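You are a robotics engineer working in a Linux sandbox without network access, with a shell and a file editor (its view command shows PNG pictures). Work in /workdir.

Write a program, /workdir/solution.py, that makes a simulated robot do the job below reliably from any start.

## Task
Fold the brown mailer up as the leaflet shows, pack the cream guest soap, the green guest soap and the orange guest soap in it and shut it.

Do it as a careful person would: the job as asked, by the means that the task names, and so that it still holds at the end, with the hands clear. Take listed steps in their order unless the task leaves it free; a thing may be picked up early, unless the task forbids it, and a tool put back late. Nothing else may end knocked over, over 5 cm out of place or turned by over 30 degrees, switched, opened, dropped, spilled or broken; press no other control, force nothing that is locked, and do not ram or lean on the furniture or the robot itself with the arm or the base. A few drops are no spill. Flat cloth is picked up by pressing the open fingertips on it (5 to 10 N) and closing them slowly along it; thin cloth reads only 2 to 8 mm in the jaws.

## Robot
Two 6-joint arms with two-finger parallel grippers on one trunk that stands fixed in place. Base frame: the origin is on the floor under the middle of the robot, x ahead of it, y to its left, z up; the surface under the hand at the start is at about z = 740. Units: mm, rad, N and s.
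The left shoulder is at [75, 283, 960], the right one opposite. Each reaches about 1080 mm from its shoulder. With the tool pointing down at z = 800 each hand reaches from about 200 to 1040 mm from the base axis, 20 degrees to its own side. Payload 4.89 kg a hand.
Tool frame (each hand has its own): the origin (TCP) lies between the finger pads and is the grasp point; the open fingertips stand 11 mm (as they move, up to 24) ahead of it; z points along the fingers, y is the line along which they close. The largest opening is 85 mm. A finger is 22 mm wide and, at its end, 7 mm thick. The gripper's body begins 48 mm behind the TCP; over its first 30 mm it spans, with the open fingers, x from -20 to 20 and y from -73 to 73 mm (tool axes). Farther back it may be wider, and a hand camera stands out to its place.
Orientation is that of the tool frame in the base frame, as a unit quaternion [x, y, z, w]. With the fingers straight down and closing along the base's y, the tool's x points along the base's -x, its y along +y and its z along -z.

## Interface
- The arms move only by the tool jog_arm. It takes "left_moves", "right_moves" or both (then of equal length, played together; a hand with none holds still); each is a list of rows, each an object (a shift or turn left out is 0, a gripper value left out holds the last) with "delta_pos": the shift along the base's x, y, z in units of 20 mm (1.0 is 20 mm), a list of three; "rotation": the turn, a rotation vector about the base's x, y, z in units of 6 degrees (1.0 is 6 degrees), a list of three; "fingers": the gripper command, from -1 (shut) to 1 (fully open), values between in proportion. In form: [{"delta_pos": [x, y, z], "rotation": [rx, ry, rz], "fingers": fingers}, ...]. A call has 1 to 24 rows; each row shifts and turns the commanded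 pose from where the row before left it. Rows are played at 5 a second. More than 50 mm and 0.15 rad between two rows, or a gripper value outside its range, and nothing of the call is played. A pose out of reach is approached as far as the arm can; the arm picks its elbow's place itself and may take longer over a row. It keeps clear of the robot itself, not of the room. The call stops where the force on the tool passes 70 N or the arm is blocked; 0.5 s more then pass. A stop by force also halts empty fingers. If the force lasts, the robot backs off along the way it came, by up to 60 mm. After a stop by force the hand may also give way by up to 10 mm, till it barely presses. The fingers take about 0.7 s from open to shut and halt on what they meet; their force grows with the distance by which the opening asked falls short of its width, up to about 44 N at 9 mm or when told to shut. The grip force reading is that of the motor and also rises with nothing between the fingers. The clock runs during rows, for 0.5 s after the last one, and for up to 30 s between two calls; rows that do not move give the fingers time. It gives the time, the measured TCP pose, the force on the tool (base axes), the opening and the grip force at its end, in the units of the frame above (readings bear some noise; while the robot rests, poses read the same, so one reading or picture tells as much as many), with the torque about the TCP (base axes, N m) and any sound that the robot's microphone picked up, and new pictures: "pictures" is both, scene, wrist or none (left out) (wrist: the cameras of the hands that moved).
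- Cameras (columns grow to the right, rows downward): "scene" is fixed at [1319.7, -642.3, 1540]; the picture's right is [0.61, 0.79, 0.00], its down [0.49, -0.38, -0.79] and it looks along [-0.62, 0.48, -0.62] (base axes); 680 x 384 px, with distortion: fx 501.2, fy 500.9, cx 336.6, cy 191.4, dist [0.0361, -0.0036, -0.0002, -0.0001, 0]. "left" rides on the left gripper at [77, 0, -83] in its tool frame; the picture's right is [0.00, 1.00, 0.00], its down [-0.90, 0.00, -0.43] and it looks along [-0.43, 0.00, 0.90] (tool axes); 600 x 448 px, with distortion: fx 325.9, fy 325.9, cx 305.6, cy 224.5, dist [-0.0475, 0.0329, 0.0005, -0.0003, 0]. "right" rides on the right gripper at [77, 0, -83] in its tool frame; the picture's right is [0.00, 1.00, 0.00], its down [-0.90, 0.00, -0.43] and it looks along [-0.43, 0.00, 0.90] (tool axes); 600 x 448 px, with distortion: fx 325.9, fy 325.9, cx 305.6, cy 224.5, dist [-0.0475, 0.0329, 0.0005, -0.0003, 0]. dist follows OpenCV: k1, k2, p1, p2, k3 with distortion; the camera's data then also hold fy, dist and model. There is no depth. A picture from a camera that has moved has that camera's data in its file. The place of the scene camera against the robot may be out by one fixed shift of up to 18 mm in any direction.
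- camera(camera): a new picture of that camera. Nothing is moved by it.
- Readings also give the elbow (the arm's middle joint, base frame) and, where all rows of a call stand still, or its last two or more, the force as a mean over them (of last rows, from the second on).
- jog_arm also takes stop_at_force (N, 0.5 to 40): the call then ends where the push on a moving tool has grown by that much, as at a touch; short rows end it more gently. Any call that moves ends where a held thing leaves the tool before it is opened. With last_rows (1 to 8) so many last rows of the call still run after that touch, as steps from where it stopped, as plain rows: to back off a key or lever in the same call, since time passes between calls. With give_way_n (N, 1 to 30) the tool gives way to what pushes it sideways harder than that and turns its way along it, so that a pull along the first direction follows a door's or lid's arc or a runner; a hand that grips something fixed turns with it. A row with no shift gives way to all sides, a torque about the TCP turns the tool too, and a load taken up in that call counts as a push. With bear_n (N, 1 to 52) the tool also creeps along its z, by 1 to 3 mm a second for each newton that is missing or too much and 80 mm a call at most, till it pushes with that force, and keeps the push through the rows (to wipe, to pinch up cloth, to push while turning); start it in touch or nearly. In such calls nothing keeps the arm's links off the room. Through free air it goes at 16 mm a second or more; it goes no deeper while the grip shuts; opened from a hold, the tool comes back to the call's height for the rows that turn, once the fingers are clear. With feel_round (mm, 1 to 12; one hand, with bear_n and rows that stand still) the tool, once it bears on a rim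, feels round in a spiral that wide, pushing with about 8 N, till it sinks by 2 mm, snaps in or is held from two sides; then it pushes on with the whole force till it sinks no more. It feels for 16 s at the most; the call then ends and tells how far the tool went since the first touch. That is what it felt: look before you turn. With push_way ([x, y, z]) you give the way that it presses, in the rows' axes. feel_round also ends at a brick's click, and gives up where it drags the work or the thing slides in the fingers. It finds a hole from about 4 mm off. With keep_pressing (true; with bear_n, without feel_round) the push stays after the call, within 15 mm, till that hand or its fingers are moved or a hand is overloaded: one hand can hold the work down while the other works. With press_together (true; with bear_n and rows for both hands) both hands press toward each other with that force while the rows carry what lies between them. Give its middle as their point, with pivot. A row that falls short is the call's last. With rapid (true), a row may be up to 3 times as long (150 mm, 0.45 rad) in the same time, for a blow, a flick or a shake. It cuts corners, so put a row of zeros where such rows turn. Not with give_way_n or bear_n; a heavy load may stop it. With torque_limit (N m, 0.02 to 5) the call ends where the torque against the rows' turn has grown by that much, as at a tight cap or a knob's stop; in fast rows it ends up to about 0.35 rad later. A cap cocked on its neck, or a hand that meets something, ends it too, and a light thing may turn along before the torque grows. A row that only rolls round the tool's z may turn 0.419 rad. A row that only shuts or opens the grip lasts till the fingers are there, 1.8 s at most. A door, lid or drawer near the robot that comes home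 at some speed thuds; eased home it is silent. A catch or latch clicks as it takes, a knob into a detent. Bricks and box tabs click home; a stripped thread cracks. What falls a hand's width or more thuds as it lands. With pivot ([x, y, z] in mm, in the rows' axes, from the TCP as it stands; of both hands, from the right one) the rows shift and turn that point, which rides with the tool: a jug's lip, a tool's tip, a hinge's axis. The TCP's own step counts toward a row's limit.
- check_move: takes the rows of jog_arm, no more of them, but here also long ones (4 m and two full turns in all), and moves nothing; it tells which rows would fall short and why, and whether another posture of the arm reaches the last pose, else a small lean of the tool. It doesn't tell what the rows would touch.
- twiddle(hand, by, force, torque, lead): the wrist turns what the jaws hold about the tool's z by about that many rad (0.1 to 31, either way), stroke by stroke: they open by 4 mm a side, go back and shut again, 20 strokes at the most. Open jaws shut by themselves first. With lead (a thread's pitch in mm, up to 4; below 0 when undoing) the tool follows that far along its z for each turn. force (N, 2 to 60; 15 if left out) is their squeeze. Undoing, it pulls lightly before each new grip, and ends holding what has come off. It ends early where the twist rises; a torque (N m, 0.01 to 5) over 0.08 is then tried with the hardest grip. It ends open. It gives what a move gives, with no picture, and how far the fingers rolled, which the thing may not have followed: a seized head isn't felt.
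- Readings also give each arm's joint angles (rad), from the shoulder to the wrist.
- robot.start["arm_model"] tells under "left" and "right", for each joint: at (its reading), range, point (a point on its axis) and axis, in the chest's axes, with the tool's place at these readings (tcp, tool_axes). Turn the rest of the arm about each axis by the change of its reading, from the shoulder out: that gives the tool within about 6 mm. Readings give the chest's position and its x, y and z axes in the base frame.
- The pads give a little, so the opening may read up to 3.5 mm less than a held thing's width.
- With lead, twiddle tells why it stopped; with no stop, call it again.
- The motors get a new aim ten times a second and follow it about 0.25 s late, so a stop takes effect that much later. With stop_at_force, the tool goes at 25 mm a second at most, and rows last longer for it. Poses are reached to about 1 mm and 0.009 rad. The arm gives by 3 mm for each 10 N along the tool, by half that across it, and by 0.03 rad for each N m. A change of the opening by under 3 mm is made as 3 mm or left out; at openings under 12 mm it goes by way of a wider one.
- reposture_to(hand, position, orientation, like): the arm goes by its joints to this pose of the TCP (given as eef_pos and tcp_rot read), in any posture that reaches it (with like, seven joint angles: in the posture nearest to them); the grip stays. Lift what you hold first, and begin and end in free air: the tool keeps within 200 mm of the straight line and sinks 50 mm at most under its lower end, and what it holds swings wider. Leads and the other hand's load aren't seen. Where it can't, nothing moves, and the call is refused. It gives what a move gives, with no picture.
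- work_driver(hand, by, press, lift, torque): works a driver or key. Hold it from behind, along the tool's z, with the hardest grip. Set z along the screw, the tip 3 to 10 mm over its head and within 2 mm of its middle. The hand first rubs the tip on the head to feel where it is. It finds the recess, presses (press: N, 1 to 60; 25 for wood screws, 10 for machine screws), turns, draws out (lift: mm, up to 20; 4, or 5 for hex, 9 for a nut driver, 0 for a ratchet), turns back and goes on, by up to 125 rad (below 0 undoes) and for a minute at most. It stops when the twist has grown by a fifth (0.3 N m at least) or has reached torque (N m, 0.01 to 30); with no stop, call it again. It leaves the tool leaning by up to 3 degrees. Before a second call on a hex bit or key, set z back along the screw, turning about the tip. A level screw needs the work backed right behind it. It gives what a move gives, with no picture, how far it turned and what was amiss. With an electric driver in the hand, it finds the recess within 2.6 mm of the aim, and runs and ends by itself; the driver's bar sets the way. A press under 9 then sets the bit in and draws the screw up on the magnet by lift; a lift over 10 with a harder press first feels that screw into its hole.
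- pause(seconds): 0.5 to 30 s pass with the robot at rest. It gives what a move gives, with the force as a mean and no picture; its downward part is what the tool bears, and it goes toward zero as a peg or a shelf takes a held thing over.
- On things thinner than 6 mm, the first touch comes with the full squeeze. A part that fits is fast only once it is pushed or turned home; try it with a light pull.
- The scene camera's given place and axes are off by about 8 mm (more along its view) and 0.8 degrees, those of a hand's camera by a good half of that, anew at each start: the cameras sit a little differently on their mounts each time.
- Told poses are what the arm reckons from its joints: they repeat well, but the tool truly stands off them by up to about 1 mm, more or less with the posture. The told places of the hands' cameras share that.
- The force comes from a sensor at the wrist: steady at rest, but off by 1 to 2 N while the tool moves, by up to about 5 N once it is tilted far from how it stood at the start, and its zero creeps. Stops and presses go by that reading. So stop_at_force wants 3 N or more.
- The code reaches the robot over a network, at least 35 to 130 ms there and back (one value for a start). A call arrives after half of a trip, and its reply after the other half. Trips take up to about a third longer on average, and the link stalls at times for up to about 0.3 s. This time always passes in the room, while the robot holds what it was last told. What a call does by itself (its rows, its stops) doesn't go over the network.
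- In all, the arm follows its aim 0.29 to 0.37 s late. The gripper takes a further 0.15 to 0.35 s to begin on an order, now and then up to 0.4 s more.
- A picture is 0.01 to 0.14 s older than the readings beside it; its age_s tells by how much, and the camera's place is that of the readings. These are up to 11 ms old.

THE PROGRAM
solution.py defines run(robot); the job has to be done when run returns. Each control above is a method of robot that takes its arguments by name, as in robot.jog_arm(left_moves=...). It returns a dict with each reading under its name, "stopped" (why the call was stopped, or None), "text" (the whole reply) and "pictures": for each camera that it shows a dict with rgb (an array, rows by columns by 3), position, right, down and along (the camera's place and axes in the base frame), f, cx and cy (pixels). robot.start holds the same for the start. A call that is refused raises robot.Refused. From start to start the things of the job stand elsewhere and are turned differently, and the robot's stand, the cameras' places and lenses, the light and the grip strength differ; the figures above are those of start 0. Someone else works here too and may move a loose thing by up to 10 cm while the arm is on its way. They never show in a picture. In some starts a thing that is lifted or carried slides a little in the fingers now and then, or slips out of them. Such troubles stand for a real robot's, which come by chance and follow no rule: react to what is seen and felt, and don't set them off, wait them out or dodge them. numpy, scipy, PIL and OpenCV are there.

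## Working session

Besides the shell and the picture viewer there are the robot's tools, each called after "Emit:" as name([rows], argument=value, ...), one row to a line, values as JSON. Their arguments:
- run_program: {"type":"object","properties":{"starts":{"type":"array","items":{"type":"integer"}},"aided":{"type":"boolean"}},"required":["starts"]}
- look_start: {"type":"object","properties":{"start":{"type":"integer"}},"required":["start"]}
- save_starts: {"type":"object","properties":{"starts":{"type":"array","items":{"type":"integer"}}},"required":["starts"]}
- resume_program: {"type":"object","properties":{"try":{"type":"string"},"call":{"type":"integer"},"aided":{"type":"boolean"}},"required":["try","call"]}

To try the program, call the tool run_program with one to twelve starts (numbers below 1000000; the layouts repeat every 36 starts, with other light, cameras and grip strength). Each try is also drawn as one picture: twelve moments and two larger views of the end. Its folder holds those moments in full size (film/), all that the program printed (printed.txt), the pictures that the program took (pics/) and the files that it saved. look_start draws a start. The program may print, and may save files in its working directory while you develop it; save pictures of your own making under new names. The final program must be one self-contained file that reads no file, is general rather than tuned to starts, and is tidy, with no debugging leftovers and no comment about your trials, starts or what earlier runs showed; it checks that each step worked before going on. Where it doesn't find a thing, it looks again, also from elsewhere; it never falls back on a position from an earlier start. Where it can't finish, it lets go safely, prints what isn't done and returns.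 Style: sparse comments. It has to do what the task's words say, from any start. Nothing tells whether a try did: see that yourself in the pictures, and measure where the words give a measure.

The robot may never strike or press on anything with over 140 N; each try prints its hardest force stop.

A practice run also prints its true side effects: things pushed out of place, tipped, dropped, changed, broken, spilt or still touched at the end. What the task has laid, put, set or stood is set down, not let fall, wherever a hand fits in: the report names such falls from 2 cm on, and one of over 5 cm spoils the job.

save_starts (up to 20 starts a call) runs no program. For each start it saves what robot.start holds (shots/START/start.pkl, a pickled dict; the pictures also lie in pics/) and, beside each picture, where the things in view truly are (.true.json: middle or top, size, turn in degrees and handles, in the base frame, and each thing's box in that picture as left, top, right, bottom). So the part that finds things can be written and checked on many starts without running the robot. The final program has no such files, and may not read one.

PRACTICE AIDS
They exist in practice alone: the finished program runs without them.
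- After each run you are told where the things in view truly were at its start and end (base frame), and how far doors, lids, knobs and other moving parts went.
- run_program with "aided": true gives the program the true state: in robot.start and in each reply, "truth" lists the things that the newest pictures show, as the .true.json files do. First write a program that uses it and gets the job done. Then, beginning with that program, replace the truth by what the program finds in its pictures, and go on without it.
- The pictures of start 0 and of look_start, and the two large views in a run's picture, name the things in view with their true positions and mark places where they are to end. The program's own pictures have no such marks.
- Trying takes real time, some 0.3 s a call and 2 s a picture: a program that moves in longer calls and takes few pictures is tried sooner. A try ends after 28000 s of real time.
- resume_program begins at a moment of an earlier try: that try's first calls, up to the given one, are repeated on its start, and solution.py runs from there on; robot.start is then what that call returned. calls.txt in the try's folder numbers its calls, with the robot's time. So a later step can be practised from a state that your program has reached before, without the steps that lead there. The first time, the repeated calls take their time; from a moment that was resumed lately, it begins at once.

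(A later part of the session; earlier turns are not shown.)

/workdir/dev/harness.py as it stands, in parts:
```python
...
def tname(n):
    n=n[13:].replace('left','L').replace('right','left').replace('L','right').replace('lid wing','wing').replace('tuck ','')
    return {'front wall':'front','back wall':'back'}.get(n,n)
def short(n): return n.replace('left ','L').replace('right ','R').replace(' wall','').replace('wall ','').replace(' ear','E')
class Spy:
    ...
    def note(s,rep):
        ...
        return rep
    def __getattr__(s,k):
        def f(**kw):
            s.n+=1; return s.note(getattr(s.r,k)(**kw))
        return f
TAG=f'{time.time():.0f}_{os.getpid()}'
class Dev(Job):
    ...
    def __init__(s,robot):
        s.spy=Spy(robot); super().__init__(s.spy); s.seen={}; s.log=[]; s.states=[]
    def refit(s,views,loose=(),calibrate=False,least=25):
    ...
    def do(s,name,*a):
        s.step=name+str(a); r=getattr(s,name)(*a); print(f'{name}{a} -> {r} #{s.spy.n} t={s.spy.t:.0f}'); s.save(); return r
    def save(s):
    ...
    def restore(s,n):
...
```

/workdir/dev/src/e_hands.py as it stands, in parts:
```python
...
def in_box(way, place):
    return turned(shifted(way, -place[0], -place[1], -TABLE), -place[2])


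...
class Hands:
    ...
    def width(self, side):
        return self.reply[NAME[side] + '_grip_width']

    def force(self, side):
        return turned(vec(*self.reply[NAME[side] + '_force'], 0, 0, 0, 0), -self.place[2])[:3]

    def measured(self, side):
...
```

View /workdir/runs/040_start33/film.png

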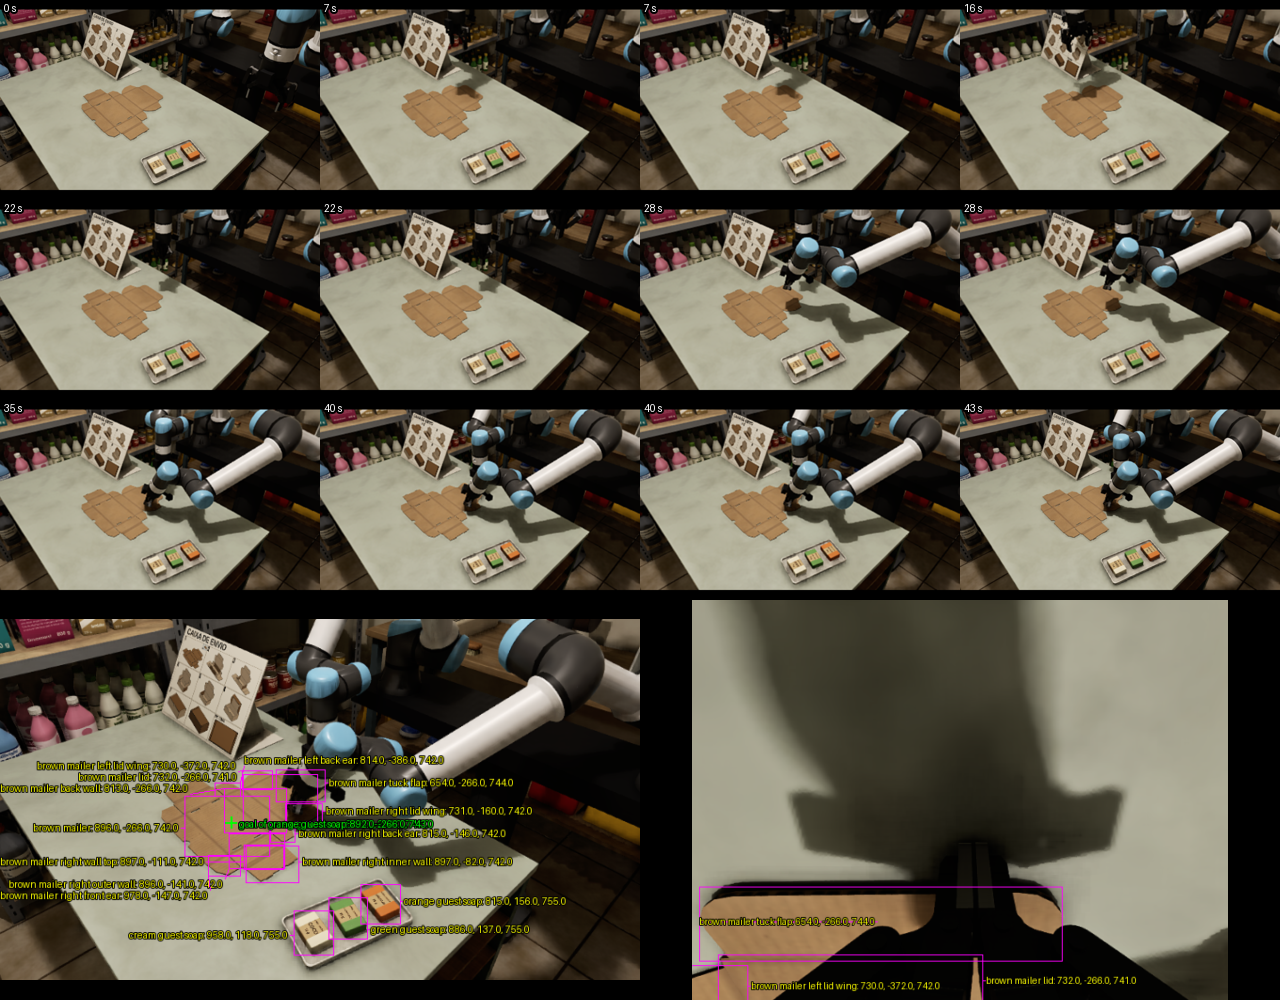

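```bash
cd /workdir; python - <<'E'
import re
s=open('dev/harness.py').read()
s=s.replace("""            s.n+=1; return s.note(getattr(s.r,k)(**kw))
""","""            s.n+=1; rep=s.note(getattr(s.r,k)(**kw))
            if k!='camera' and s.job: s.trace(k,kw,rep)
            return rep
""")
s=s.replace("""    def __getattr__(s,k):""","""    job=None; verbose=False
    def trace(s,k,kw,rep):
        h=s.job.hands; old=h.reply; h.reply=rep; out=f'{s.n} {k[:3]} t={rep["time"]:.0f}'
        for side in NAME:
            w=in_box(h.measured(side),h.place); f=h.force(side)
            out+=f' {NAME[side][0].upper() if NAME[side]+"_moves" in kw else NAME[side][0]}'+' '.join(f'{v:.0f}' for v in w[:6]).join('[]')+f' w{h.width(side):.1f} F'+' '.join(f'{v:.0f}' for v in f).join('()')
        out+=' '+' '.join(l[:60] for l in rep['text'].splitlines() if 'heard' in l)
        if rep.get('stopped'): out+=' STOP '+rep['stopped'][:90]
        if rep.get('truth'): out+=' | '+' '.join(f'{short(tname(t["name"]))}={t["now"]:.0f}' for t in rep['truth'] if 'now' in t and abs(t['now'])>1.5)+(f' d={s.place-h.place}' if s.place is not None else '')
        h.reply=old; open('trace.txt','a').write(out+'\\n')
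        if s.verbose: print(out)
    def __getattr__(s,k):""")
s=s.replace("s.seen={}; s.log=[]","s.spy.job=s; s.seen={}; s.log=[]")
s=s.replace("""s.step=name+str(a); r=""","""s.step=name+str(a); open('trace.txt','a').write(s.step+'\\n'); r=""")
open('dev/harness.py','w').write(s)
E
ls runs/040_start33 runs/040_start33/film; cat > solution.py <<'E'
exec(open('/workdir/dev/harness.py').read())
def run(robot):
    j=Dev(robot); j.use_truth=True; j.extra={}; j.restore(11); j.spy.verbose=True
    for s in ('bring_blank','raise_back_wall','raise_front_wall','square_back_wall'):
        if not j.do(s): return
E
```

```text
runs/040_start33:
calls.txt
film
film.png
pics
printed.txt
solution.py

runs/040_start33/film:
00_0s.png
01_7s.png
02_7s.png
03_16s.png
04_22s.png
05_22s.png
06_28s.png
07_28s.png
08_35s.png
09_40s.png
10_40s.png
11_43s.png
```

Emit:
resume_program(try="040_start33", call=11, aided=true)

```text
start 33: the program ran to its end; ended at 229 s after 89 calls; force stops 0; side effects: none; picture: runs/041_start33/film.png
truly, at the start (base frame, mm): brown mailer middle [892.0, -267.0, 741.0], turned 89.0 degrees; cream guest soap middle [958.0, 118.0, 755.0], turned 77.0 degrees; brown mailer inside top [888.0, -267.0, 743.0], turned 89.0 degrees; green guest soap middle [886.0, 137.0, 755.0], turned 72.0 degrees; orange guest soap middle [815.0, 156.0, 755.0], turned 76.0 degrees; brown mailer tuck flap middle [650.0, -264.0, 741.0], turned to -0.0 degrees (shut 90.0, open 0.0); brown mailer lid middle [728.0, -265.0, 741.0], turned to -0.0 degrees (shut 90.0, open 0.0); brown mailer left lid wing middle [725.0, -372.0, 741.0], turned to 0.0 degrees (shut 90.0, open 0.0); guest soap tray middle [886.0, 137.0, 746.0], turned 75.0 degrees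; brown mailer right lid wing middle [728.0, -159.0, 741.0], turned to 0.0 degrees (shut 90.0, open 0.0); brown mailer back wall middle [809.0, -266.0, 741.0], turned to -0.0 degrees (shut 90.0, open 0.0); brown mailer left back ear middle [809.0, -386.0, 741.0], turned to 0.0 degrees (shut 90.0, open 0.0); brown mailer right back ear middle [812.0, -147.0, 741.0], turned to 0.0 degrees (shut 90.0, open 0.0)
truly, at the end (base frame, mm): brown mailer middle [645.0, -240.0, 742.0], turned 90.0 degrees; cream guest soap middle [958.0, 118.0, 755.0], turned 77.0 degrees; brown mailer inside top [641.0, -240.0, 743.0], turned 90.0 degrees; green guest soap middle [886.0, 137.0, 755.0], turned 72.0 degrees; orange guest soap middle [815.0, 156.0, 755.0], turned 76.0 degrees; brown mailer tuck flap middle [591.0, -240.0, 925.0], turned to 24.9 degrees (shut 90.0, open 0.0); brown mailer lid middle [584.0, -240.0, 849.0], turned to 1.2 degrees (shut 90.0, open 0.0); brown mailer right lid wing middle [583.0, -134.0, 851.0], turned to -0.9 degrees (shut 90.0, open 0.0); brown mailer left lid wing middle [585.0, -347.0, 851.0], turned to 0.1 degrees (shut 90.0, open 0.0); brown mailer right inner wall middle [645.0, -56.0, 741.0], turned to 0.5 degrees (shut 90.0, open 0.0); brown mailer back wall middle [587.0, -240.0, 768.0], turned to 86.9 degrees (shut 90.0, open 0.0); brown mailer right back ear middle [582.0, -121.0, 766.0], turned to -11.8 degrees (shut 90.0, open 0.0); brown mailer right wall top middle [645.0, -85.0, 742.0], turned to -0.6 degrees (shut 90.0, open 0.0); brown mailer right front ear middle [710.0, -121.0, 766.0], turned to -18.2 degrees (shut 90.0, open 0.0); brown mailer left back ear middle [583.0, -360.0, 766.0], turned to -11.8 degrees (shut 90.0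, open 0.0); brown mailer right outer wall middle [645.0, -115.0, 742.0], turned to 0.1 degrees (shut 90.0, open 0.0)
truly, parts that move: brown mailer tuck flap turns from 90 (shut) to 0 (open) degrees: -0 at the start, -0 to 90.3 on the way, 24.9 at the end; brown mailer lid turns from 90 (shut) to 0 (open) degrees: -0 at the start, -1.2 to 10.9 on the way, 1.2 at the end; brown mailer left lid wing turns from 90 (shut) to 0 (open) degrees: 0 at the start, 0 to 0.1 on the way, 0.1 at the end; brown mailer right lid wing turns from 90 (shut) to 0 (open) degrees: 0 at the start, -14.8 to 1.1 on the way, -0.9 at the end; brown mailer back wall turns from 90 (shut) to 0 (open) degrees: -0 at the start, -0.1 to 147.5 on the way, 86.9 at the end; brown mailer left back ear turns from 90 (shut) to 0 (open) degrees: 0 at the start, -27.5 to 0.5 on the way, -11.8 at the end; brown mailer right back ear turns from 90 (shut) to 0 (open) degrees: 0 at the start, -27.5 to 0.4 on the way, -11.8 at the end; brown mailer right outer wall turns from 90 (shut) to 0 (open) degrees: -0 at the start, -0.1 to 1.3 on the way, 0.1 at the end
w59.9 F(0 1 0) R[-222 53 32 0 -10 -0] w0.0 F(-0 0 -0)  | flap=24 back=55 front=88 d=[0. 0. 0.]
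85 jog t=192 L[-1 176 96 -90 0 20] w75.9 F(-1 1 -0) r[-220 53 19 0 -10 -0] w0.0 F(-0 0 -1)  | LfrontE=-18 flap=24 back=55 front=88 d=[0. 0. 0.]
86 jog t=194 L[-0 178 14 -90 0 20] w75.9 F(-1 -0 1) r[-220 53 19 0 -10 -0] w0.0 F(-0 0 -0)  | LfrontE=-18 flap=24 back=55 front=88 d=[0. 0. 0.]
87 jog t=196 L[0 177 5 -90 0 20] w78.4 F(-4 1 21) r[-220 53 19 0 -10 -0] w0.0 F(-0 0 -1)  | LfrontE=-18 flap=24 back=55 front=88 d=[0. 0. 0.]
88 jog t=197 L[-0 177 4 -90 0 20] w80.1 F(-6 0 41) r[-221 54 19 0 -10 -0] w0.0 F(-0 0 -0)  | LfrontE=-18 flap=24 back=55 front=88 d=[0. 0. 0.]
89 jog t=199 l[-0 177 4 -90 0 20] w80.1 F(-6 -0 41) R[-101 54 19 0 -10 -0] w0.0 F(-1 1 -0)  | back=85 LfrontE=-18 lid=3 flap=25 front=88 d=[0. 0. 0.]
90 jog t=203 l[0 177 3 -89 -0 20] w80.9 F(-4 1 39) R[-31 54 28 -0 -0 -0] w0.0 F(-11 -1 15)  | back=143 LbackE=-13 LfrontE=-18 front=88 flap=25 d=[3. 0. 1.]
91 pau t=212 l[0 177 3 -89 -0 20] w80.9 F(-4 1 39) r[-29 54 25 -0 -0 -0] w0.0 F(-4 -0 9)  | back=148 LbackE=-28 LfrontE=-18 front=88 flap=25 RbackE=-28 d=[4. 0. 1.]
92 jog t=214 l[1 177 3 -89 -0 20] w80.9 F(-5 1 39) R[-67 54 43 -0 -10 0] w0.0 F(-0 0 0)  | back=97 LbackE=-12 LfrontE=-18 flap=25 front=88 d=[4. 0. 1.]
93 jog t=217 l[1 177 3 -89 -0 20] w80.9 F(-5 1 39) R[-150 19 269 0 -0 -0] w0.0 F(-0 0 -1)  | LbackE=-12 LfrontE=-18 flap=25 front=88 back=87 d=[4. 0. 1.]
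94 jog t=218 L[-2 190 56 -90 -0 20] w74.8 F(-1 0 0) r[-149 19 269 0 -0 -0] w0.0 F(-0 0 -1)  STOP stopped in row 3 (left hand): the held thing left the tool; the commanded pose is now the  | LbackE=-12 LfrontE=-18 flap=25 back=87 front=88 d=[3. 0. 1.]
95 jog t=220 L[-0 210 103 -90 -0 20] w74.8 F(-1 0 -0) R[-151 19 271 0 -0 -0] w0.0 F(0 0 -0)  | LbackE=-12 LfrontE=-18 flap=25 front=88 back=87 d=[3. 0. 1.]
96 jog t=224 L[-42 300 245 -60 -0 -0] w58.8 F(-0 0 0) r[-151 19 271 0 -0 -0] w0.0 F(-0 0 -0)  | flap=25 back=87 LbackE=-12 LfrontE=-18 RbackE=-12 d=[3. 0. 1.]
97 jog t=226 l[-42 300 240 -60 -0 -0] w58.8 F(-0 0 0) R[61 -0 228 0 8 0] w84.8 F(-0 0 0)  | flap=25 front=88 back=87 RfrontE=-18 LfrontE=-18 RbackE=-12 LbackE=-12 d=[3. 0. 1.]
99 jog t=228 l[-42 300 240 -60 -0 -0] w58.8 F(1 0 0) R[-74 -1 306 0 -0 0] w85.1 F(0 0 -1)  | flap=25 back=87 LbackE=-12 LfrontE=-18 RbackE=-12 d=[3. 0. 1.]
  #100 True moved [3. 0. 1.] err [0.2 0.8 0.5] back=87(+0) lid=1(-1) flap=25(+2) front=88(-2) | RbackE=-12 LbackE=-12 
square_back_wall() -> True #100 t=228
```

```bash
cd /workdir; ls runs/041_start33; cut -c1-210 runs/041_start33/printed.txt | head -75
```

```text
calls.txt
film
film.png
pics
printed.txt
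solution.py
trace.txt
restored 11 0.2
12 jog t=21 l[-331 383 400 0 0 0] w0.0 F(0 1 1) R[-285 39 183 0 0 -0] w0.0 F(0 0 0)  |  d=[0. 0. 0.]
13 jog t=26 L[-150 120 120 -45 0 30] w0.0 F(-2 0 1) r[-285 39 170 0 0 -0] w0.0 F(0 0 -0)  |  d=[0. 0. 0.]
  #14 True moved [0. 0. 0.] err [-0.5  1.3  0.4] |  
15 jog t=27 L[-150 60 100 -45 0 30] w0.0 F(-2 -0 1) r[-285 39 170 0 0 -0] w0.0 F(-0 0 -0)  |  d=[0. 0. 0.]
16 jog t=29 L[-150 60 14 -45 0 30] w0.0 F(-2 1 1) r[-285 39 170 0 0 -0] w0.0 F(-0 0 -0)  |  d=[0. 0. 0.]
17 jog t=30 L[-150 60 6 -45 0 31] w0.0 F(-6 2 19) r[-285 39 170 0 -0 -0] w0.0 F(-0 -0 -0)  |  d=[ 0. -1.  0.]
18 jog t=31 L[-150 60 6 -45 -1 31] w0.0 F(-1 3 38) r[-286 39 170 0 -0 -0] w0.0 F(-0 -0 -0)  |  d=[ 0. -1.  0.]
  #19 True moved [ 0. -1.  0.] err [-0.6  1.8  0.3] |  
20 jog t=34 l[-150 61 6 -45 -1 31] w0.0 F(-1 3 38) R[-285 39 70 0 -0 -0] w0.0 F(0 0 0)  |  d=[0. 0. 0.]
21 jog t=35 l[-150 61 6 -45 -1 31] w0.0 F(-1 3 38) R[-285 39 8 0 0 -0] w0.0 F(0 0 0)  |  d=[0. 0. 0.]
22 jog t=37 l[-150 61 6 -45 -1 31] w0.0 F(1 3 36) R[-276 40 0 0 1 -0] w0.0 F(-22 1 12)  |  d=[1. 0. 0.]
23 jog t=39 l[-148 61 6 -45 -1 31] w0.0 F(5 1 35) R[-269 39 21 0 1 0] w0.0 F(-21 -3 4)  | flap=27 d=[3. 2. 1.]
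24 jog t=42 l[-148 61 6 -45 -1 31] w0.0 F(5 1 36) R[-274 39 0 0 0 -0] w0.0 F(-12 -1 7)  | flap=7 d=[3. 2. 1.]
25 jog t=44 l[-148 61 6 -45 -1 31] w0.0 F(4 1 36) R[-230 39 38 0 0 -0] w0.0 F(-4 1 2)  | flap=89 d=[3. 2. 1.]
26 jog t=46 l[-148 61 6 -45 -1 31] w0.0 F(4 2 36) R[-280 39 80 0 -0 -0] w0.0 F(0 0 -0)  | flap=43 d=[3. 2. 1.]
27 jog t=50 l[-148 61 6 -45 -1 31] w0.0 F(3 2 36) R[-229 34 15 90 0 0] w59.9 F(0 0 0)  | flap=43 d=[3. 2. 1.]
28 jog t=53 l[-149 61 6 -45 -1 31] w0.0 F(3 1 36) R[-216 34 26 91 0 -0] w3.1 F(-2 -0 3)  | flap=90 d=[3. 2. 1.]
29 jog t=54 L[-154 109 103 -45 0 30] w0.0 F(-2 -1 1) r[-216 34 21 90 0 -0] w2.8 F(-1 -1 5)  | flap=90 d=[ 4. -1.  0.]
30 jog t=57 L[-293 300 235 -60 0 0] w59.6 F(-0 1 0) r[-215 34 21 90 0 -0] w2.8 F(-1 -0 4)  | flap=90 d=[ 4. -1.  0.]
31 jog t=63 l[-292 300 240 -60 0 0] w59.6 F(-1 1 0) R[-485 55 20 91 -0 -0] w2.8 F(2 -0 3)  | flap=90 d=[-265.   29.    1.]
32 jog t=64 l[-292 300 240 -60 0 0] w59.6 F(-0 0 0) R[-485 55 20 91 -0 -0] w2.8 F(2 -0 4)  | flap=90 d=[-265.   29.    1.]
33 jog t=66 l[-19 275 240 -61 0 0] w59.6 F(-0 1 -0) R[-218 34 17 90 0 0] w44.0 F(0 0 -0)  | flap=52 d=[16. -3.  0.]
34 jog t=68 l[-19 275 240 -61 0 0] w59.6 F(0 1 1) R[-218 34 120 90 -0 0] w44.0 F(0 -0 -1)  | flap=52 d=[16. -3.  0.]
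35 jog t=72 l[-19 275 240 -61 0 0] w59.6 F(1 2 1) R[-24 -301 316 60 0 -0] w59.1 F(-0 0 -0)  |  d=[16. -3.  0.]
36 jog t=75 L[-170 0 282 -0 0 -0] w85.1 F(1 1 -0) r[-24 -301 319 60 0 -0] w59.1 F(0 0 -0)  | flap=52 d=[16. -3.  0.]
38 jog t=78 L[-95 40 290 -90 0 0] w85.1 F(-0 1 1) r[-24 -301 320 60 0 -0] w59.1 F(0 0 -0)  | flap=52 d=[16. -3.  0.]
40 jog t=84 L[-96 -40 290 -270 -0 -0] w85.1 F(-1 1 1) r[-24 -301 320 60 0 -0] w59.1 F(0 0 0)  | flap=52 d=[16. -3.  0.]
41 jog t=85 L[-96 -40 290 90 0 -0] w85.1 F(-0 0 0) r[-24 -301 320 60 0 -0] w59.1 F(0 0 -0)  | flap=52 d=[16. -3.  0.]
  #42 True moved [16. -3.  0.] err [-0.8 -0.1 -0.6] flap=52(-1) |  [ 0.1 -2.7 -6.8  0.1  0.1  0. ]
bring_blank() -> True #42 t=85
43 jog t=91 L[-4 62 302 -63 21 17] w11.5 F(-1 1 0) r[-40 -298 320 60 0 -0] w59.1 F(0 0 -0)  |  d=[0. 0. 0.]
44 jog t=93 L[10 74 100 -90 25 20] w0.0 F(-1 2 1) r[-40 -298 320 60 0 -0] w59.1 F(0 0 -0)  |  d=[0. 0. 0.]
45 jog t=95 L[-1 74 14 -90 25 20] w0.0 F(-2 1 -0) r[-40 -298 320 60 0 -0] w59.1 F(0 -0 -0)  |  d=[0. 0. 0.]
46 jog t=96 L[-0 74 6 -90 25 20] w0.0 F(-8 4 23) r[-40 -298 320 60 0 -0] w59.1 F(0 0 -0)  |  d=[0. 0. 0.]
47 jog t=97 L[-0 74 6 -90 26 20] w0.0 F(-11 4 42) r[-41 -298 320 60 0 -0] w59.1 F(0 0 0)  |  d=[0. 0. 0.]
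48 jog t=103 l[-0 74 6 -90 25 21] w0.0 F(-8 2 42) R[-230 14 20 90 -0 -0] w59.1 F(-0 0 -0)  | flap=52 d=[0. 0. 0.]
49 jog t=105 l[-0 74 6 -90 25 21] w0.0 F(-8 2 41) R[-218 14 25 90 -0 0] w3.1 F(-4 -0 2)  | flap=90 d=[0. 0. 0.]
50 jog t=110 l[1 74 6 -90 26 21] w0.0 F(-6 2 41) R[18 13 168 90 35 0] w3.1 F(-7 -4 0)  | flap=10 Lwing=-15 lid=11 back=105 d=[2. 0. 0.]
51 pau t=117 l[2 74 6 -90 26 21] w0.0 F(-3 0 41) r[19 13 168 90 35 0] w3.1 F(-5 -3 0)  | flap=10 Lwing=-13 lid=11 back=104 d=[4. 0. 1.]
52 jog t=119 l[2 74 6 -90 25 21] w0.0 F(-5 2 41) R[-130 12 166 90 -11 0] w3.1 F(-2 -5 2)  | flap=16 back=62 d=[3. 0. 1.]
53 jog t=120 l[1 74 6 -90 25 21] w0.0 F(-5 2 41) R[-130 14 163 90 -11 -0] w44.0 F(0 -0 0)  | flap=24 back=56 d=[3. 0. 1.]
54 jog t=122 l[1 74 6 -90 25 21] w0.0 F(-5 2 40) R[-131 14 240 90 -11 -0] w44.0 F(0 0 -1)  | flap=24 back=56 d=[3. 0. 1.]
55 jog t=123 L[38 107 105 -90 25 20] w0.0 F(-2 1 0) r[-129 14 239 90 -11 -0] w44.0 F(-0 0 -1)  | flap=24 back=56 d=[3. 1. 1.]
56 jog t=127 L[-40 299 235 -60 -0 0] w59.9 F(0 1 1) r[-129 14 239 90 -11 -0] w44.0 F(0 0 -0)  | flap=24 back=56 d=[3. 1. 1.]
57 jog t=131 l[-41 300 240 -60 -0 0] w59.9 F(0 1 0) R[62 -1 229 0 8 -0] w85.1 F(0 0 -0)  | flap=24 back=56 d=[3. 1. 1.]
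59 jog t=134 l[-41 299 240 -60 -0 0] w59.9 F(0 -0 0) R[-73 -2 306 0 -0 -0] w85.1 F(0 0 -0)  | flap=24 back=56 d=[3. 1. 1.]
  #60 True moved [3. 1. 1.] err [ 0.2  1.2 -0.1] back=56(+0) lid=1(-0) flap=24(-1) |  
raise_back_wall() -> True #60 t=134
61 jog t=136 l[-38 299 240 -61 -0 0] w59.9 F(1 1 1) R[129 -41 143 0 -0 -0] w0.0 F(-0 0 -0)  | back=56 d=[0. 0. 0.]
62 jog t=140 L[-34 68 104 -90 -10 25] w0.0 F(-1 0 1) r[129 -41 130 0 -0 -0] w0.0 F(0 -0 0)  | back=56 flap=24 d=[0. 0. 0.]
63 jog t=141 L[-22 67 14 -90 -10 25] w0.0 F(-2 1 1) r[129 -41 130 0 -0 -0] w0.0 F(0 -0 -0)  | back=56 flap=24 d=[0. 0. 0.]
64 jog t=142 L[-22 66 6 -90 -10 25] w0.0 F(-6 4 22) r[128 -41 130 0 -0 -0] w0.0 F(0 -0 -0)  | back=56 flap=24 d=[0. 0. 0.]
65 jog t=143 L[-22 66 6 -90 -10 26] w0.0 F(-13 3 44) r[128 -41 130 0 -0 -0] w0.0 F(0 0 -0)  | back=56 flap=24 d=[0. 0. 0.]
66 jog t=145 l[-22 66 6 -90 -10 26] w0.0 F(-13 3 43) R[128 23 71 0 -0 0] w0.0 F(-0 -0 -0)  | back=56 flap=24 d=[0. 0. 0.]
67 jog t=147 l[-22 66 6 -90 -10 26] w0.0 F(-13 3 44) R[129 22 7 0 -0 -0] w0.0 F(-0 0 -0)  | back=56 flap=24 d=[0. 0. 0.]
68 jog t=149 l[-22 66 6 -90 -10 26] w0.0 F(-13 3 44) R[120 22 0 -0 -1 0] w0.0 F(19 -1 1)  | back=55 d=[ 0. -1. -1.]
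69 jog t=151 l[-22 66 6 -90 -10 26] w0.0 F(-14 3 44) R[112 21 28 -0 -1 0] w0.0 F(18 -4 4)  | front=32 back=55 d=[-1. -1. -1.]
70 jog t=154 l[-22 66 6 -90 -10 26] w0.0 F(-13 2 43) R[119 23 0 -0 -1 -0] w0.0 F(12 1 3)  | front=11 back=55 d=[-1. -1. -1.]
71 jog t=157 l[-22 66 6 -90 -10 26] w0.0 F(-12 2 43) R[70 23 44 -0 -0 -0] w0.0 F(4 1 1)  | front=89 back=55 d=[-1. -1. -1.]
72 jog t=158 l[-22 66 6 -90 -10 26] w0.0 F(-12 2 43) R[125 22 79 0 -0 -0] w0.0 F(0 0 -1)  | back=55 front=43 flap=24 d=[-1. -1. -1.]
73 jog t=160 l[-22 66 6 -90 -11 26] w0.0 F(-12 2 43) R[120 23 29 0 -0 -0] w0.0 F(0 0 0)  | front=43 back=55 flap=24 d=[-1. -1. -1.]
74 jog t=163 l[-21 66 6 -90 -11 26] w0.0 F(-11 2 42) R[33 23 28 -0 -1 -0] w0.0 F(13 1 12)  | front=144 LfrontE=-18 back=55 RfrontE=-18 d=[-1. -1. -2.]
75 pau t=172 l[-21 66 6 -90 -11 26] w0.0 F(-11 1 42) r[31 23 24 -0 -1 -0] w0.0 F(8 1 7)  | front=149 LfrontE=-39 back=55 RfrontE=-39 d=[-1. -1. -2.]
76 jog t=174 l[-21 66 6 -90 -11 26] w0.0 F(-11 1 43) R[80 23 43 0 -0 -0] w0.0 F(0 0 -0)  | front=88 back=55 LfrontE=-18 RfrontE=-18 d=[-1. -1. -2.]
77 jog t=175 l[-21 66 6 -90 -11 26] w0.0 F(-10 3 43) R[96 -41 130 0 -0 -0] w0.0 F(0 0 -1)  | back=55 LfrontE=-18 front=88 RfrontE=-18 flap=24 d=[-1. -1. -2.]
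78 jog t=177 L[-37 107 104 -90 -10 25] w0.0 F(-1 -0 0) r[96 -42 129 0 -0 -0] w0.0 F(0 0 -1)  | front=88 LfrontE=-18 RfrontE=-18 back=55 flap=24 d=[-1.  0. -2.]
79 jog t=180 L[-44 300 235 -60 0 0] w59.9 F(0 -1 -0) r[96 -41 129 0 -0 -0] w0.0 F(-0 0 -1)  | front=88 RfrontE=-18 LfrontE=-18 back=55 d=[-1.  0. -2.]
80 jog t=183 l[-44 300 240 -60 0 0] w59.9 F(0 -1 0) R[61 -1 226 -0 8 0] w84.3 F(0 -0 -0)  | front=88 flap=24 LfrontE=-18 RfrontE=-18 back=55 d=[-1.  0. -2.]
82 jog t=185 l[-44 299 240 -60 0 -0] w59.9 F(1 -0 0) R[-73 -1 305 -0 0 0] w84.3 F(0 0 -0)  | flap=24 back=55 front=88 d=[-1.  0. -2.]
  #83 True moved [-1.  0. -2.] err [0.1 0.8 0.6] back=55(-1) lid=1(+2) flap=24(-3) front=88(-1) | LfrontE=-18 RfrontE=-18 
raise_front_wall() -> True #83 t=185
84 jog t=189 l[-53 298 240 -58 -0 -0] w59.9 F(0 1 0) R[-222 53 32 0 -10 -0] w0.0 F(-0 0 -0)  | flap=24 back=55 front=88 d=[0. 0. 0.]
85 jog t=192 L[-1 176 96 -90 0 20] w75.9 F(-1 1 -0) r[-220 53 19 0 -10 -0] w0.0 F(-0 0 -1)  | LfrontE=-18 flap=24 back=55 front=88 d=[0. 0. 0.]
86 jog t=194 L[-0 178 14 -90 0 20] w75.9 F(-1 -0 1) r[-220 53 19 0 -10 -0] w0.0 F(-0 0 -0)  | LfrontE=-18 flap=24 back=55 front=88 d=[0. 0. 0.]
```

```bash
cd /workdir; tail -2 runs/041_start33/calls.txt; cat > solution.py <<'E'
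exec(open('/workdir/dev/harness.py').read())
def run(robot):
    j=Dev(robot); j.use_truth=True; j.restore(100)
    pl=j.extra['pl']
    j.do('bring_to',*pl[0]); j.do('fold_ears',RIGHT); j.do('fold_side',RIGHT)
    j.do('bring_to',*pl[1]); j.do('fold_ears',LEFT); j.do('fold_side',LEFT)
E
```

```text
99 228.4 s jog_arm
100 228.6 s camera
```

Emit:
resume_program(try="041_start33", call=100, aided=true)

```text
start 33: the program crashed; ended at 229 s after 0 calls; force stops 0; side effects: none; picture: runs/042_start33/film.png
truly, at the start (base frame, mm): brown mailer middle [892.0, -267.0, 741.0], turned 89.0 degrees; cream guest soap middle [958.0, 118.0, 755.0], turned 77.0 degrees; brown mailer inside top [888.0, -267.0, 743.0], turned 89.0 degrees; green guest soap middle [886.0, 137.0, 755.0], turned 72.0 degrees; orange guest soap middle [815.0, 156.0, 755.0], turned 76.0 degrees; brown mailer tuck flap middle [650.0, -264.0, 741.0], turned to -0.0 degrees (shut 90.0, open 0.0); brown mailer lid middle [728.0, -265.0, 741.0], turned to -0.0 degrees (shut 90.0, open 0.0); brown mailer left lid wing middle [725.0, -372.0, 741.0], turned to 0.0 degrees (shut 90.0, open 0.0); guest soap tray middle [886.0, 137.0, 746.0], turned 75.0 degrees; brown mailer right lid wing middle [728.0, -159.0, 741.0], turned to 0.0 degrees (shut 90.0, open 0.0); brown mailer back wall middle [809.0, -266.0, 741.0], turned to -0.0 degrees (shut 90.0, open 0.0); brown mailer left back ear middle [809.0, -386.0, 741.0], turned to 0.0 degrees (shut 90.0, open 0.0); brown mailer right back ear middle [812.0, -147.0, 741.0], turned to 0.0 degrees (shut 90.0, open 0.0)
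truly, at the end (base frame, mm): brown mailer middle [645.0, -240.0, 742.0], turned 90.0 degrees; cream guest soap middle [958.0, 118.0, 755.0], turned 77.0 degrees; brown mailer inside top [641.0, -240.0, 743.0], turned 90.0 degrees; green guest soap middle [886.0, 137.0, 755.0], turned 72.0 degrees; orange guest soap middle [815.0, 156.0, 755.0], turned 76.0 degrees; brown mailer tuck flap middle [591.0, -240.0, 925.0], turned to 24.9 degrees (shut 90.0, open 0.0); brown mailer lid middle [584.0, -240.0, 849.0], turned to 1.2 degrees (shut 90.0, open 0.0); brown mailer right lid wing middle [583.0, -134.0, 851.0], turned to -0.9 degrees (shut 90.0, open 0.0); brown mailer left lid wing middle [585.0, -347.0, 851.0], turned to 0.1 degrees (shut 90.0, open 0.0); brown mailer right inner wall middle [645.0, -56.0, 741.0], turned to 0.5 degrees (shut 90.0, open 0.0); brown mailer back wall middle [587.0, -240.0, 768.0], turned to 86.9 degrees (shut 90.0, open 0.0); brown mailer right back ear middle [582.0, -121.0, 766.0], turned to -11.8 degrees (shut 90.0, open 0.0); brown mailer right wall top middle [645.0, -85.0, 742.0], turned to -0.6 degrees (shut 90.0, open 0.0); brown mailer right front ear middle [710.0, -121.0, 766.0], turned to -18.2 degrees (shut 90.0, open 0.0); brown mailer left back ear middle [583.0, -360.0, 766.0], turned to -11.8 degrees (shut 90.0, open 0.0); brown mailer right outer wall middle [645.0, -115.0, 742.0], turned to 0.1 degrees (shut 90.0, open 0.0)
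truly, parts that move: brown mailer tuck flap turns from 90 (shut) to 0 (open) degrees: -0 at the start, -0 to 90.3 on the way, 24.9 at the end; brown mailer lid turns from 90 (shut) to 0 (open) degrees: -0 at the start, -1.2 to 10.9 on the way, 1.2 at the end; brown mailer left lid wing turns from 90 (shut) to 0 (open) degrees: 0 at the start, 0 to 0.1 on the way, 0.1 at the end; brown mailer right lid wing turns from 90 (shut) to 0 (open) degrees: 0 at the start, -14.8 to 1.1 on the way, -0.9 at the end; brown mailer back wall turns from 90 (shut) to 0 (open) degrees: -0 at the start, -0.1 to 147.5 on the way, 86.9 at the end; brown mailer left back ear turns from 90 (shut) to 0 (open) degrees: 0 at the start, -27.5 to 0.5 on the way, -11.8 at the end; brown mailer right back ear turns from 90 (shut) to 0 (open) degrees: 0 at the start, -27.5 to 0.4 on the way, -11.8 at the end; brown mailer left outer wall turns from 90 (shut) to 0 (open) degrees: -0 at the start, -0 to 0.6 on the way, 0 at the end
restored 100 0.1
Traceback (most recent call last):
  File "solution.py", line 4, in run
    pl=j.extra['pl']
       ~~~~~~~^^^^^^
KeyError: 'pl'
```

```bash
cd /workdir; cat > solution.py <<'E'
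exec(open('/workdir/dev/harness.py').read())
def run(robot):
    j=Dev(robot); j.use_truth=True; j.restore(100)
    pl=j.extra['pl']=((526,-177),(526,-177))
    j.do('bring_to',*pl[0]); j.do('fold_ears',RIGHT); j.do('fold_side',RIGHT)
    j.do('bring_to',*pl[1]); j.do('fold_ears',LEFT); j.do('fold_side',LEFT)
E
```

```text
(no output)
```

Emit:
resume_program(try="041_start33", call=100, aided=true)

```text
start 33: the program crashed; ended at 402 s after 66 calls; force stops 0; side effects: none; picture: runs/043_start33/film.png
truly, at the start (base frame, mm): brown mailer middle [892.0, -267.0, 741.0], turned 89.0 degrees; cream guest soap middle [958.0, 118.0, 755.0], turned 77.0 degrees; brown mailer inside top [888.0, -267.0, 743.0], turned 89.0 degrees; green guest soap middle [886.0, 137.0, 755.0], turned 72.0 degrees; orange guest soap middle [815.0, 156.0, 755.0], turned 76.0 degrees; brown mailer tuck flap middle [650.0, -264.0, 741.0], turned to -0.0 degrees (shut 90.0, open 0.0); brown mailer lid middle [728.0, -265.0, 741.0], turned to -0.0 degrees (shut 90.0, open 0.0); brown mailer left lid wing middle [725.0, -372.0, 741.0], turned to 0.0 degrees (shut 90.0, open 0.0); guest soap tray middle [886.0, 137.0, 746.0], turned 75.0 degrees; brown mailer right lid wing middle [728.0, -159.0, 741.0], turned to 0.0 degrees (shut 90.0, open 0.0); brown mailer back wall middle [809.0, -266.0, 741.0], turned to -0.0 degrees (shut 90.0, open 0.0); brown mailer left back ear middle [809.0, -386.0, 741.0], turned to 0.0 degrees (shut 90.0, open 0.0); brown mailer right back ear middle [812.0, -147.0, 741.0], turned to 0.0 degrees (shut 90.0, open 0.0)
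truly, at the end (base frame, mm): brown mailer middle [526.0, -176.0, 741.0], turned 90.0 degrees; cream guest soap middle [958.0, 118.0, 755.0], turned 77.0 degrees; brown mailer inside top [522.0, -176.0, 743.0], turned 90.0 degrees; green guest soap middle [886.0, 137.0, 755.0], turned 72.0 degrees; orange guest soap middle [815.0, 156.0, 755.0], turned 76.0 degrees; brown mailer left front ear middle [562.0, -273.0, 770.0], turned to 85.8 degrees (shut 90.0, open 0.0); brown mailer left back ear middle [491.0, -271.0, 769.0], turned to 90.2 degrees (shut 90.0, open 0.0); brown mailer front wall middle [587.0, -177.0, 767.0], turned to 80.9 degrees (shut 90.0, open 0.0); brown mailer back wall middle [467.0, -176.0, 768.0], turned to 83.8 degrees (shut 90.0, open 0.0); brown mailer left outer wall middle [526.0, -301.0, 742.0], turned to 0.8 degrees (shut 90.0, open 0.0); brown mailer lid middle [459.0, -176.0, 849.0], turned to 0.6 degrees (shut 90.0, open 0.0); brown mailer left lid wing middle [458.0, -282.0, 850.0], turned to 0.1 degrees (shut 90.0, open 0.0); brown mailer left wall top middle [525.0, -331.0, 742.0], turned to 1.3 degrees (shut 90.0, open 0.0); brown mailer left inner wall middle [525.0, -350.0, 764.0], turned to 51.8 degrees (shut 90.0, open 0.0); brown mailer tuck flap middle [461.0, -176.0, 925.0], turned to 25.0 degrees (shut 90.0, open 0.0); brown mailer right lid wing middle [459.0, -70.0, 850.0], turned to -0.8 degrees (shut 90.0, open 0.0)
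truly, parts that move: brown mailer tuck flap turns from 90 (shut) to 0 (open) degrees: -0 at the start, -0 to 25 on the way, 25 at the end; brown mailer lid turns from 90 (shut) to 0 (open) degrees: -0 at the start, -0 to 1.2 on the way, 0.6 at the end; brown mailer left lid wing turns from 90 (shut) to 0 (open) degrees: 0 at the start, 0 to 0.1 on the way, 0.1 at the end; brown mailer right lid wing turns from 90 (shut) to 0 (open) degrees: 0 at the start, -0.9 to 0 on the way, -0.8 at the end; brown mailer back wall turns from 90 (shut) to 0 (open) degrees: -0 at the start, -0 to 86.9 on the way, 83.8 at the end; brown mailer left back ear turns from 90 (shut) to 0 (open) degrees: 0 at the start, -11.8 to 152.2 on the way, 90.2 at the end; brown mailer right back ear turns from 90 (shut) to 0 (open) degrees: 0 at the start, -11.8 to 0 on the way, -11.7 at the end; brown mailer right inner wall turns from 90 (shut) to 0 (open) degrees: 0.5 at the start, 0.5 to 0.5 on the way, 0.5 at the end
restored 100 0.1
  #109 True moved [0. 0. 0.] err [ 0.5  1.9 -0.1] | back=84 
bring_to(526, -177) -> None #109 t=248
  #129 True moved [0. 1. 0.] err [-0.4  0.7  0. ] back=84(+3) lid=1(-6) flap=25(+20) front=81(-2) | RbackE=90 RfrontE=86 
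fold_ears(-1,) -> True #129 t=310
  #162 True moved [0. 0. 0.] err [ 0.4  0.9 -0.3] back=84(+10) lid=1(-14) flap=25(+4) front=81(-2) | Rinner=52 
fold_side(-1,) -> False #162 t=393
bring_to(526, -177) -> None #162 t=393
Traceback (most recent call last):
  File "solution.py", line 6, in run
    j.do('bring_to',*pl[1]); j.do('fold_ears',LEFT); j.do('fold_side',LEFT)
                             ~~~~^^^^^^^^^^^^^^^^^^
  File "<string>", line 57, in do
  File "/workdir/dev/src/h_job.py", line 225, in fold_ears
    self.hold(-side, ON_FLOOR, 45)
    ~~~~~~~~~^^^^^^^^^^^^^^^^^^^^^
  File "/workdir/dev/src/h_job.py", line 131, in hold
    self.hands.hold(side, way, force, push)
    ~~~~~~~~~~~~~~~^^^^^^^^^^^^^^^^^^^^^^^^
  File "/workdir/dev/src/e_hands.py", line 175, in hold
    raise Blocked('nothing to hold the mailer by')
<run_path>.Blocked: nothing to hold the mailer by
```

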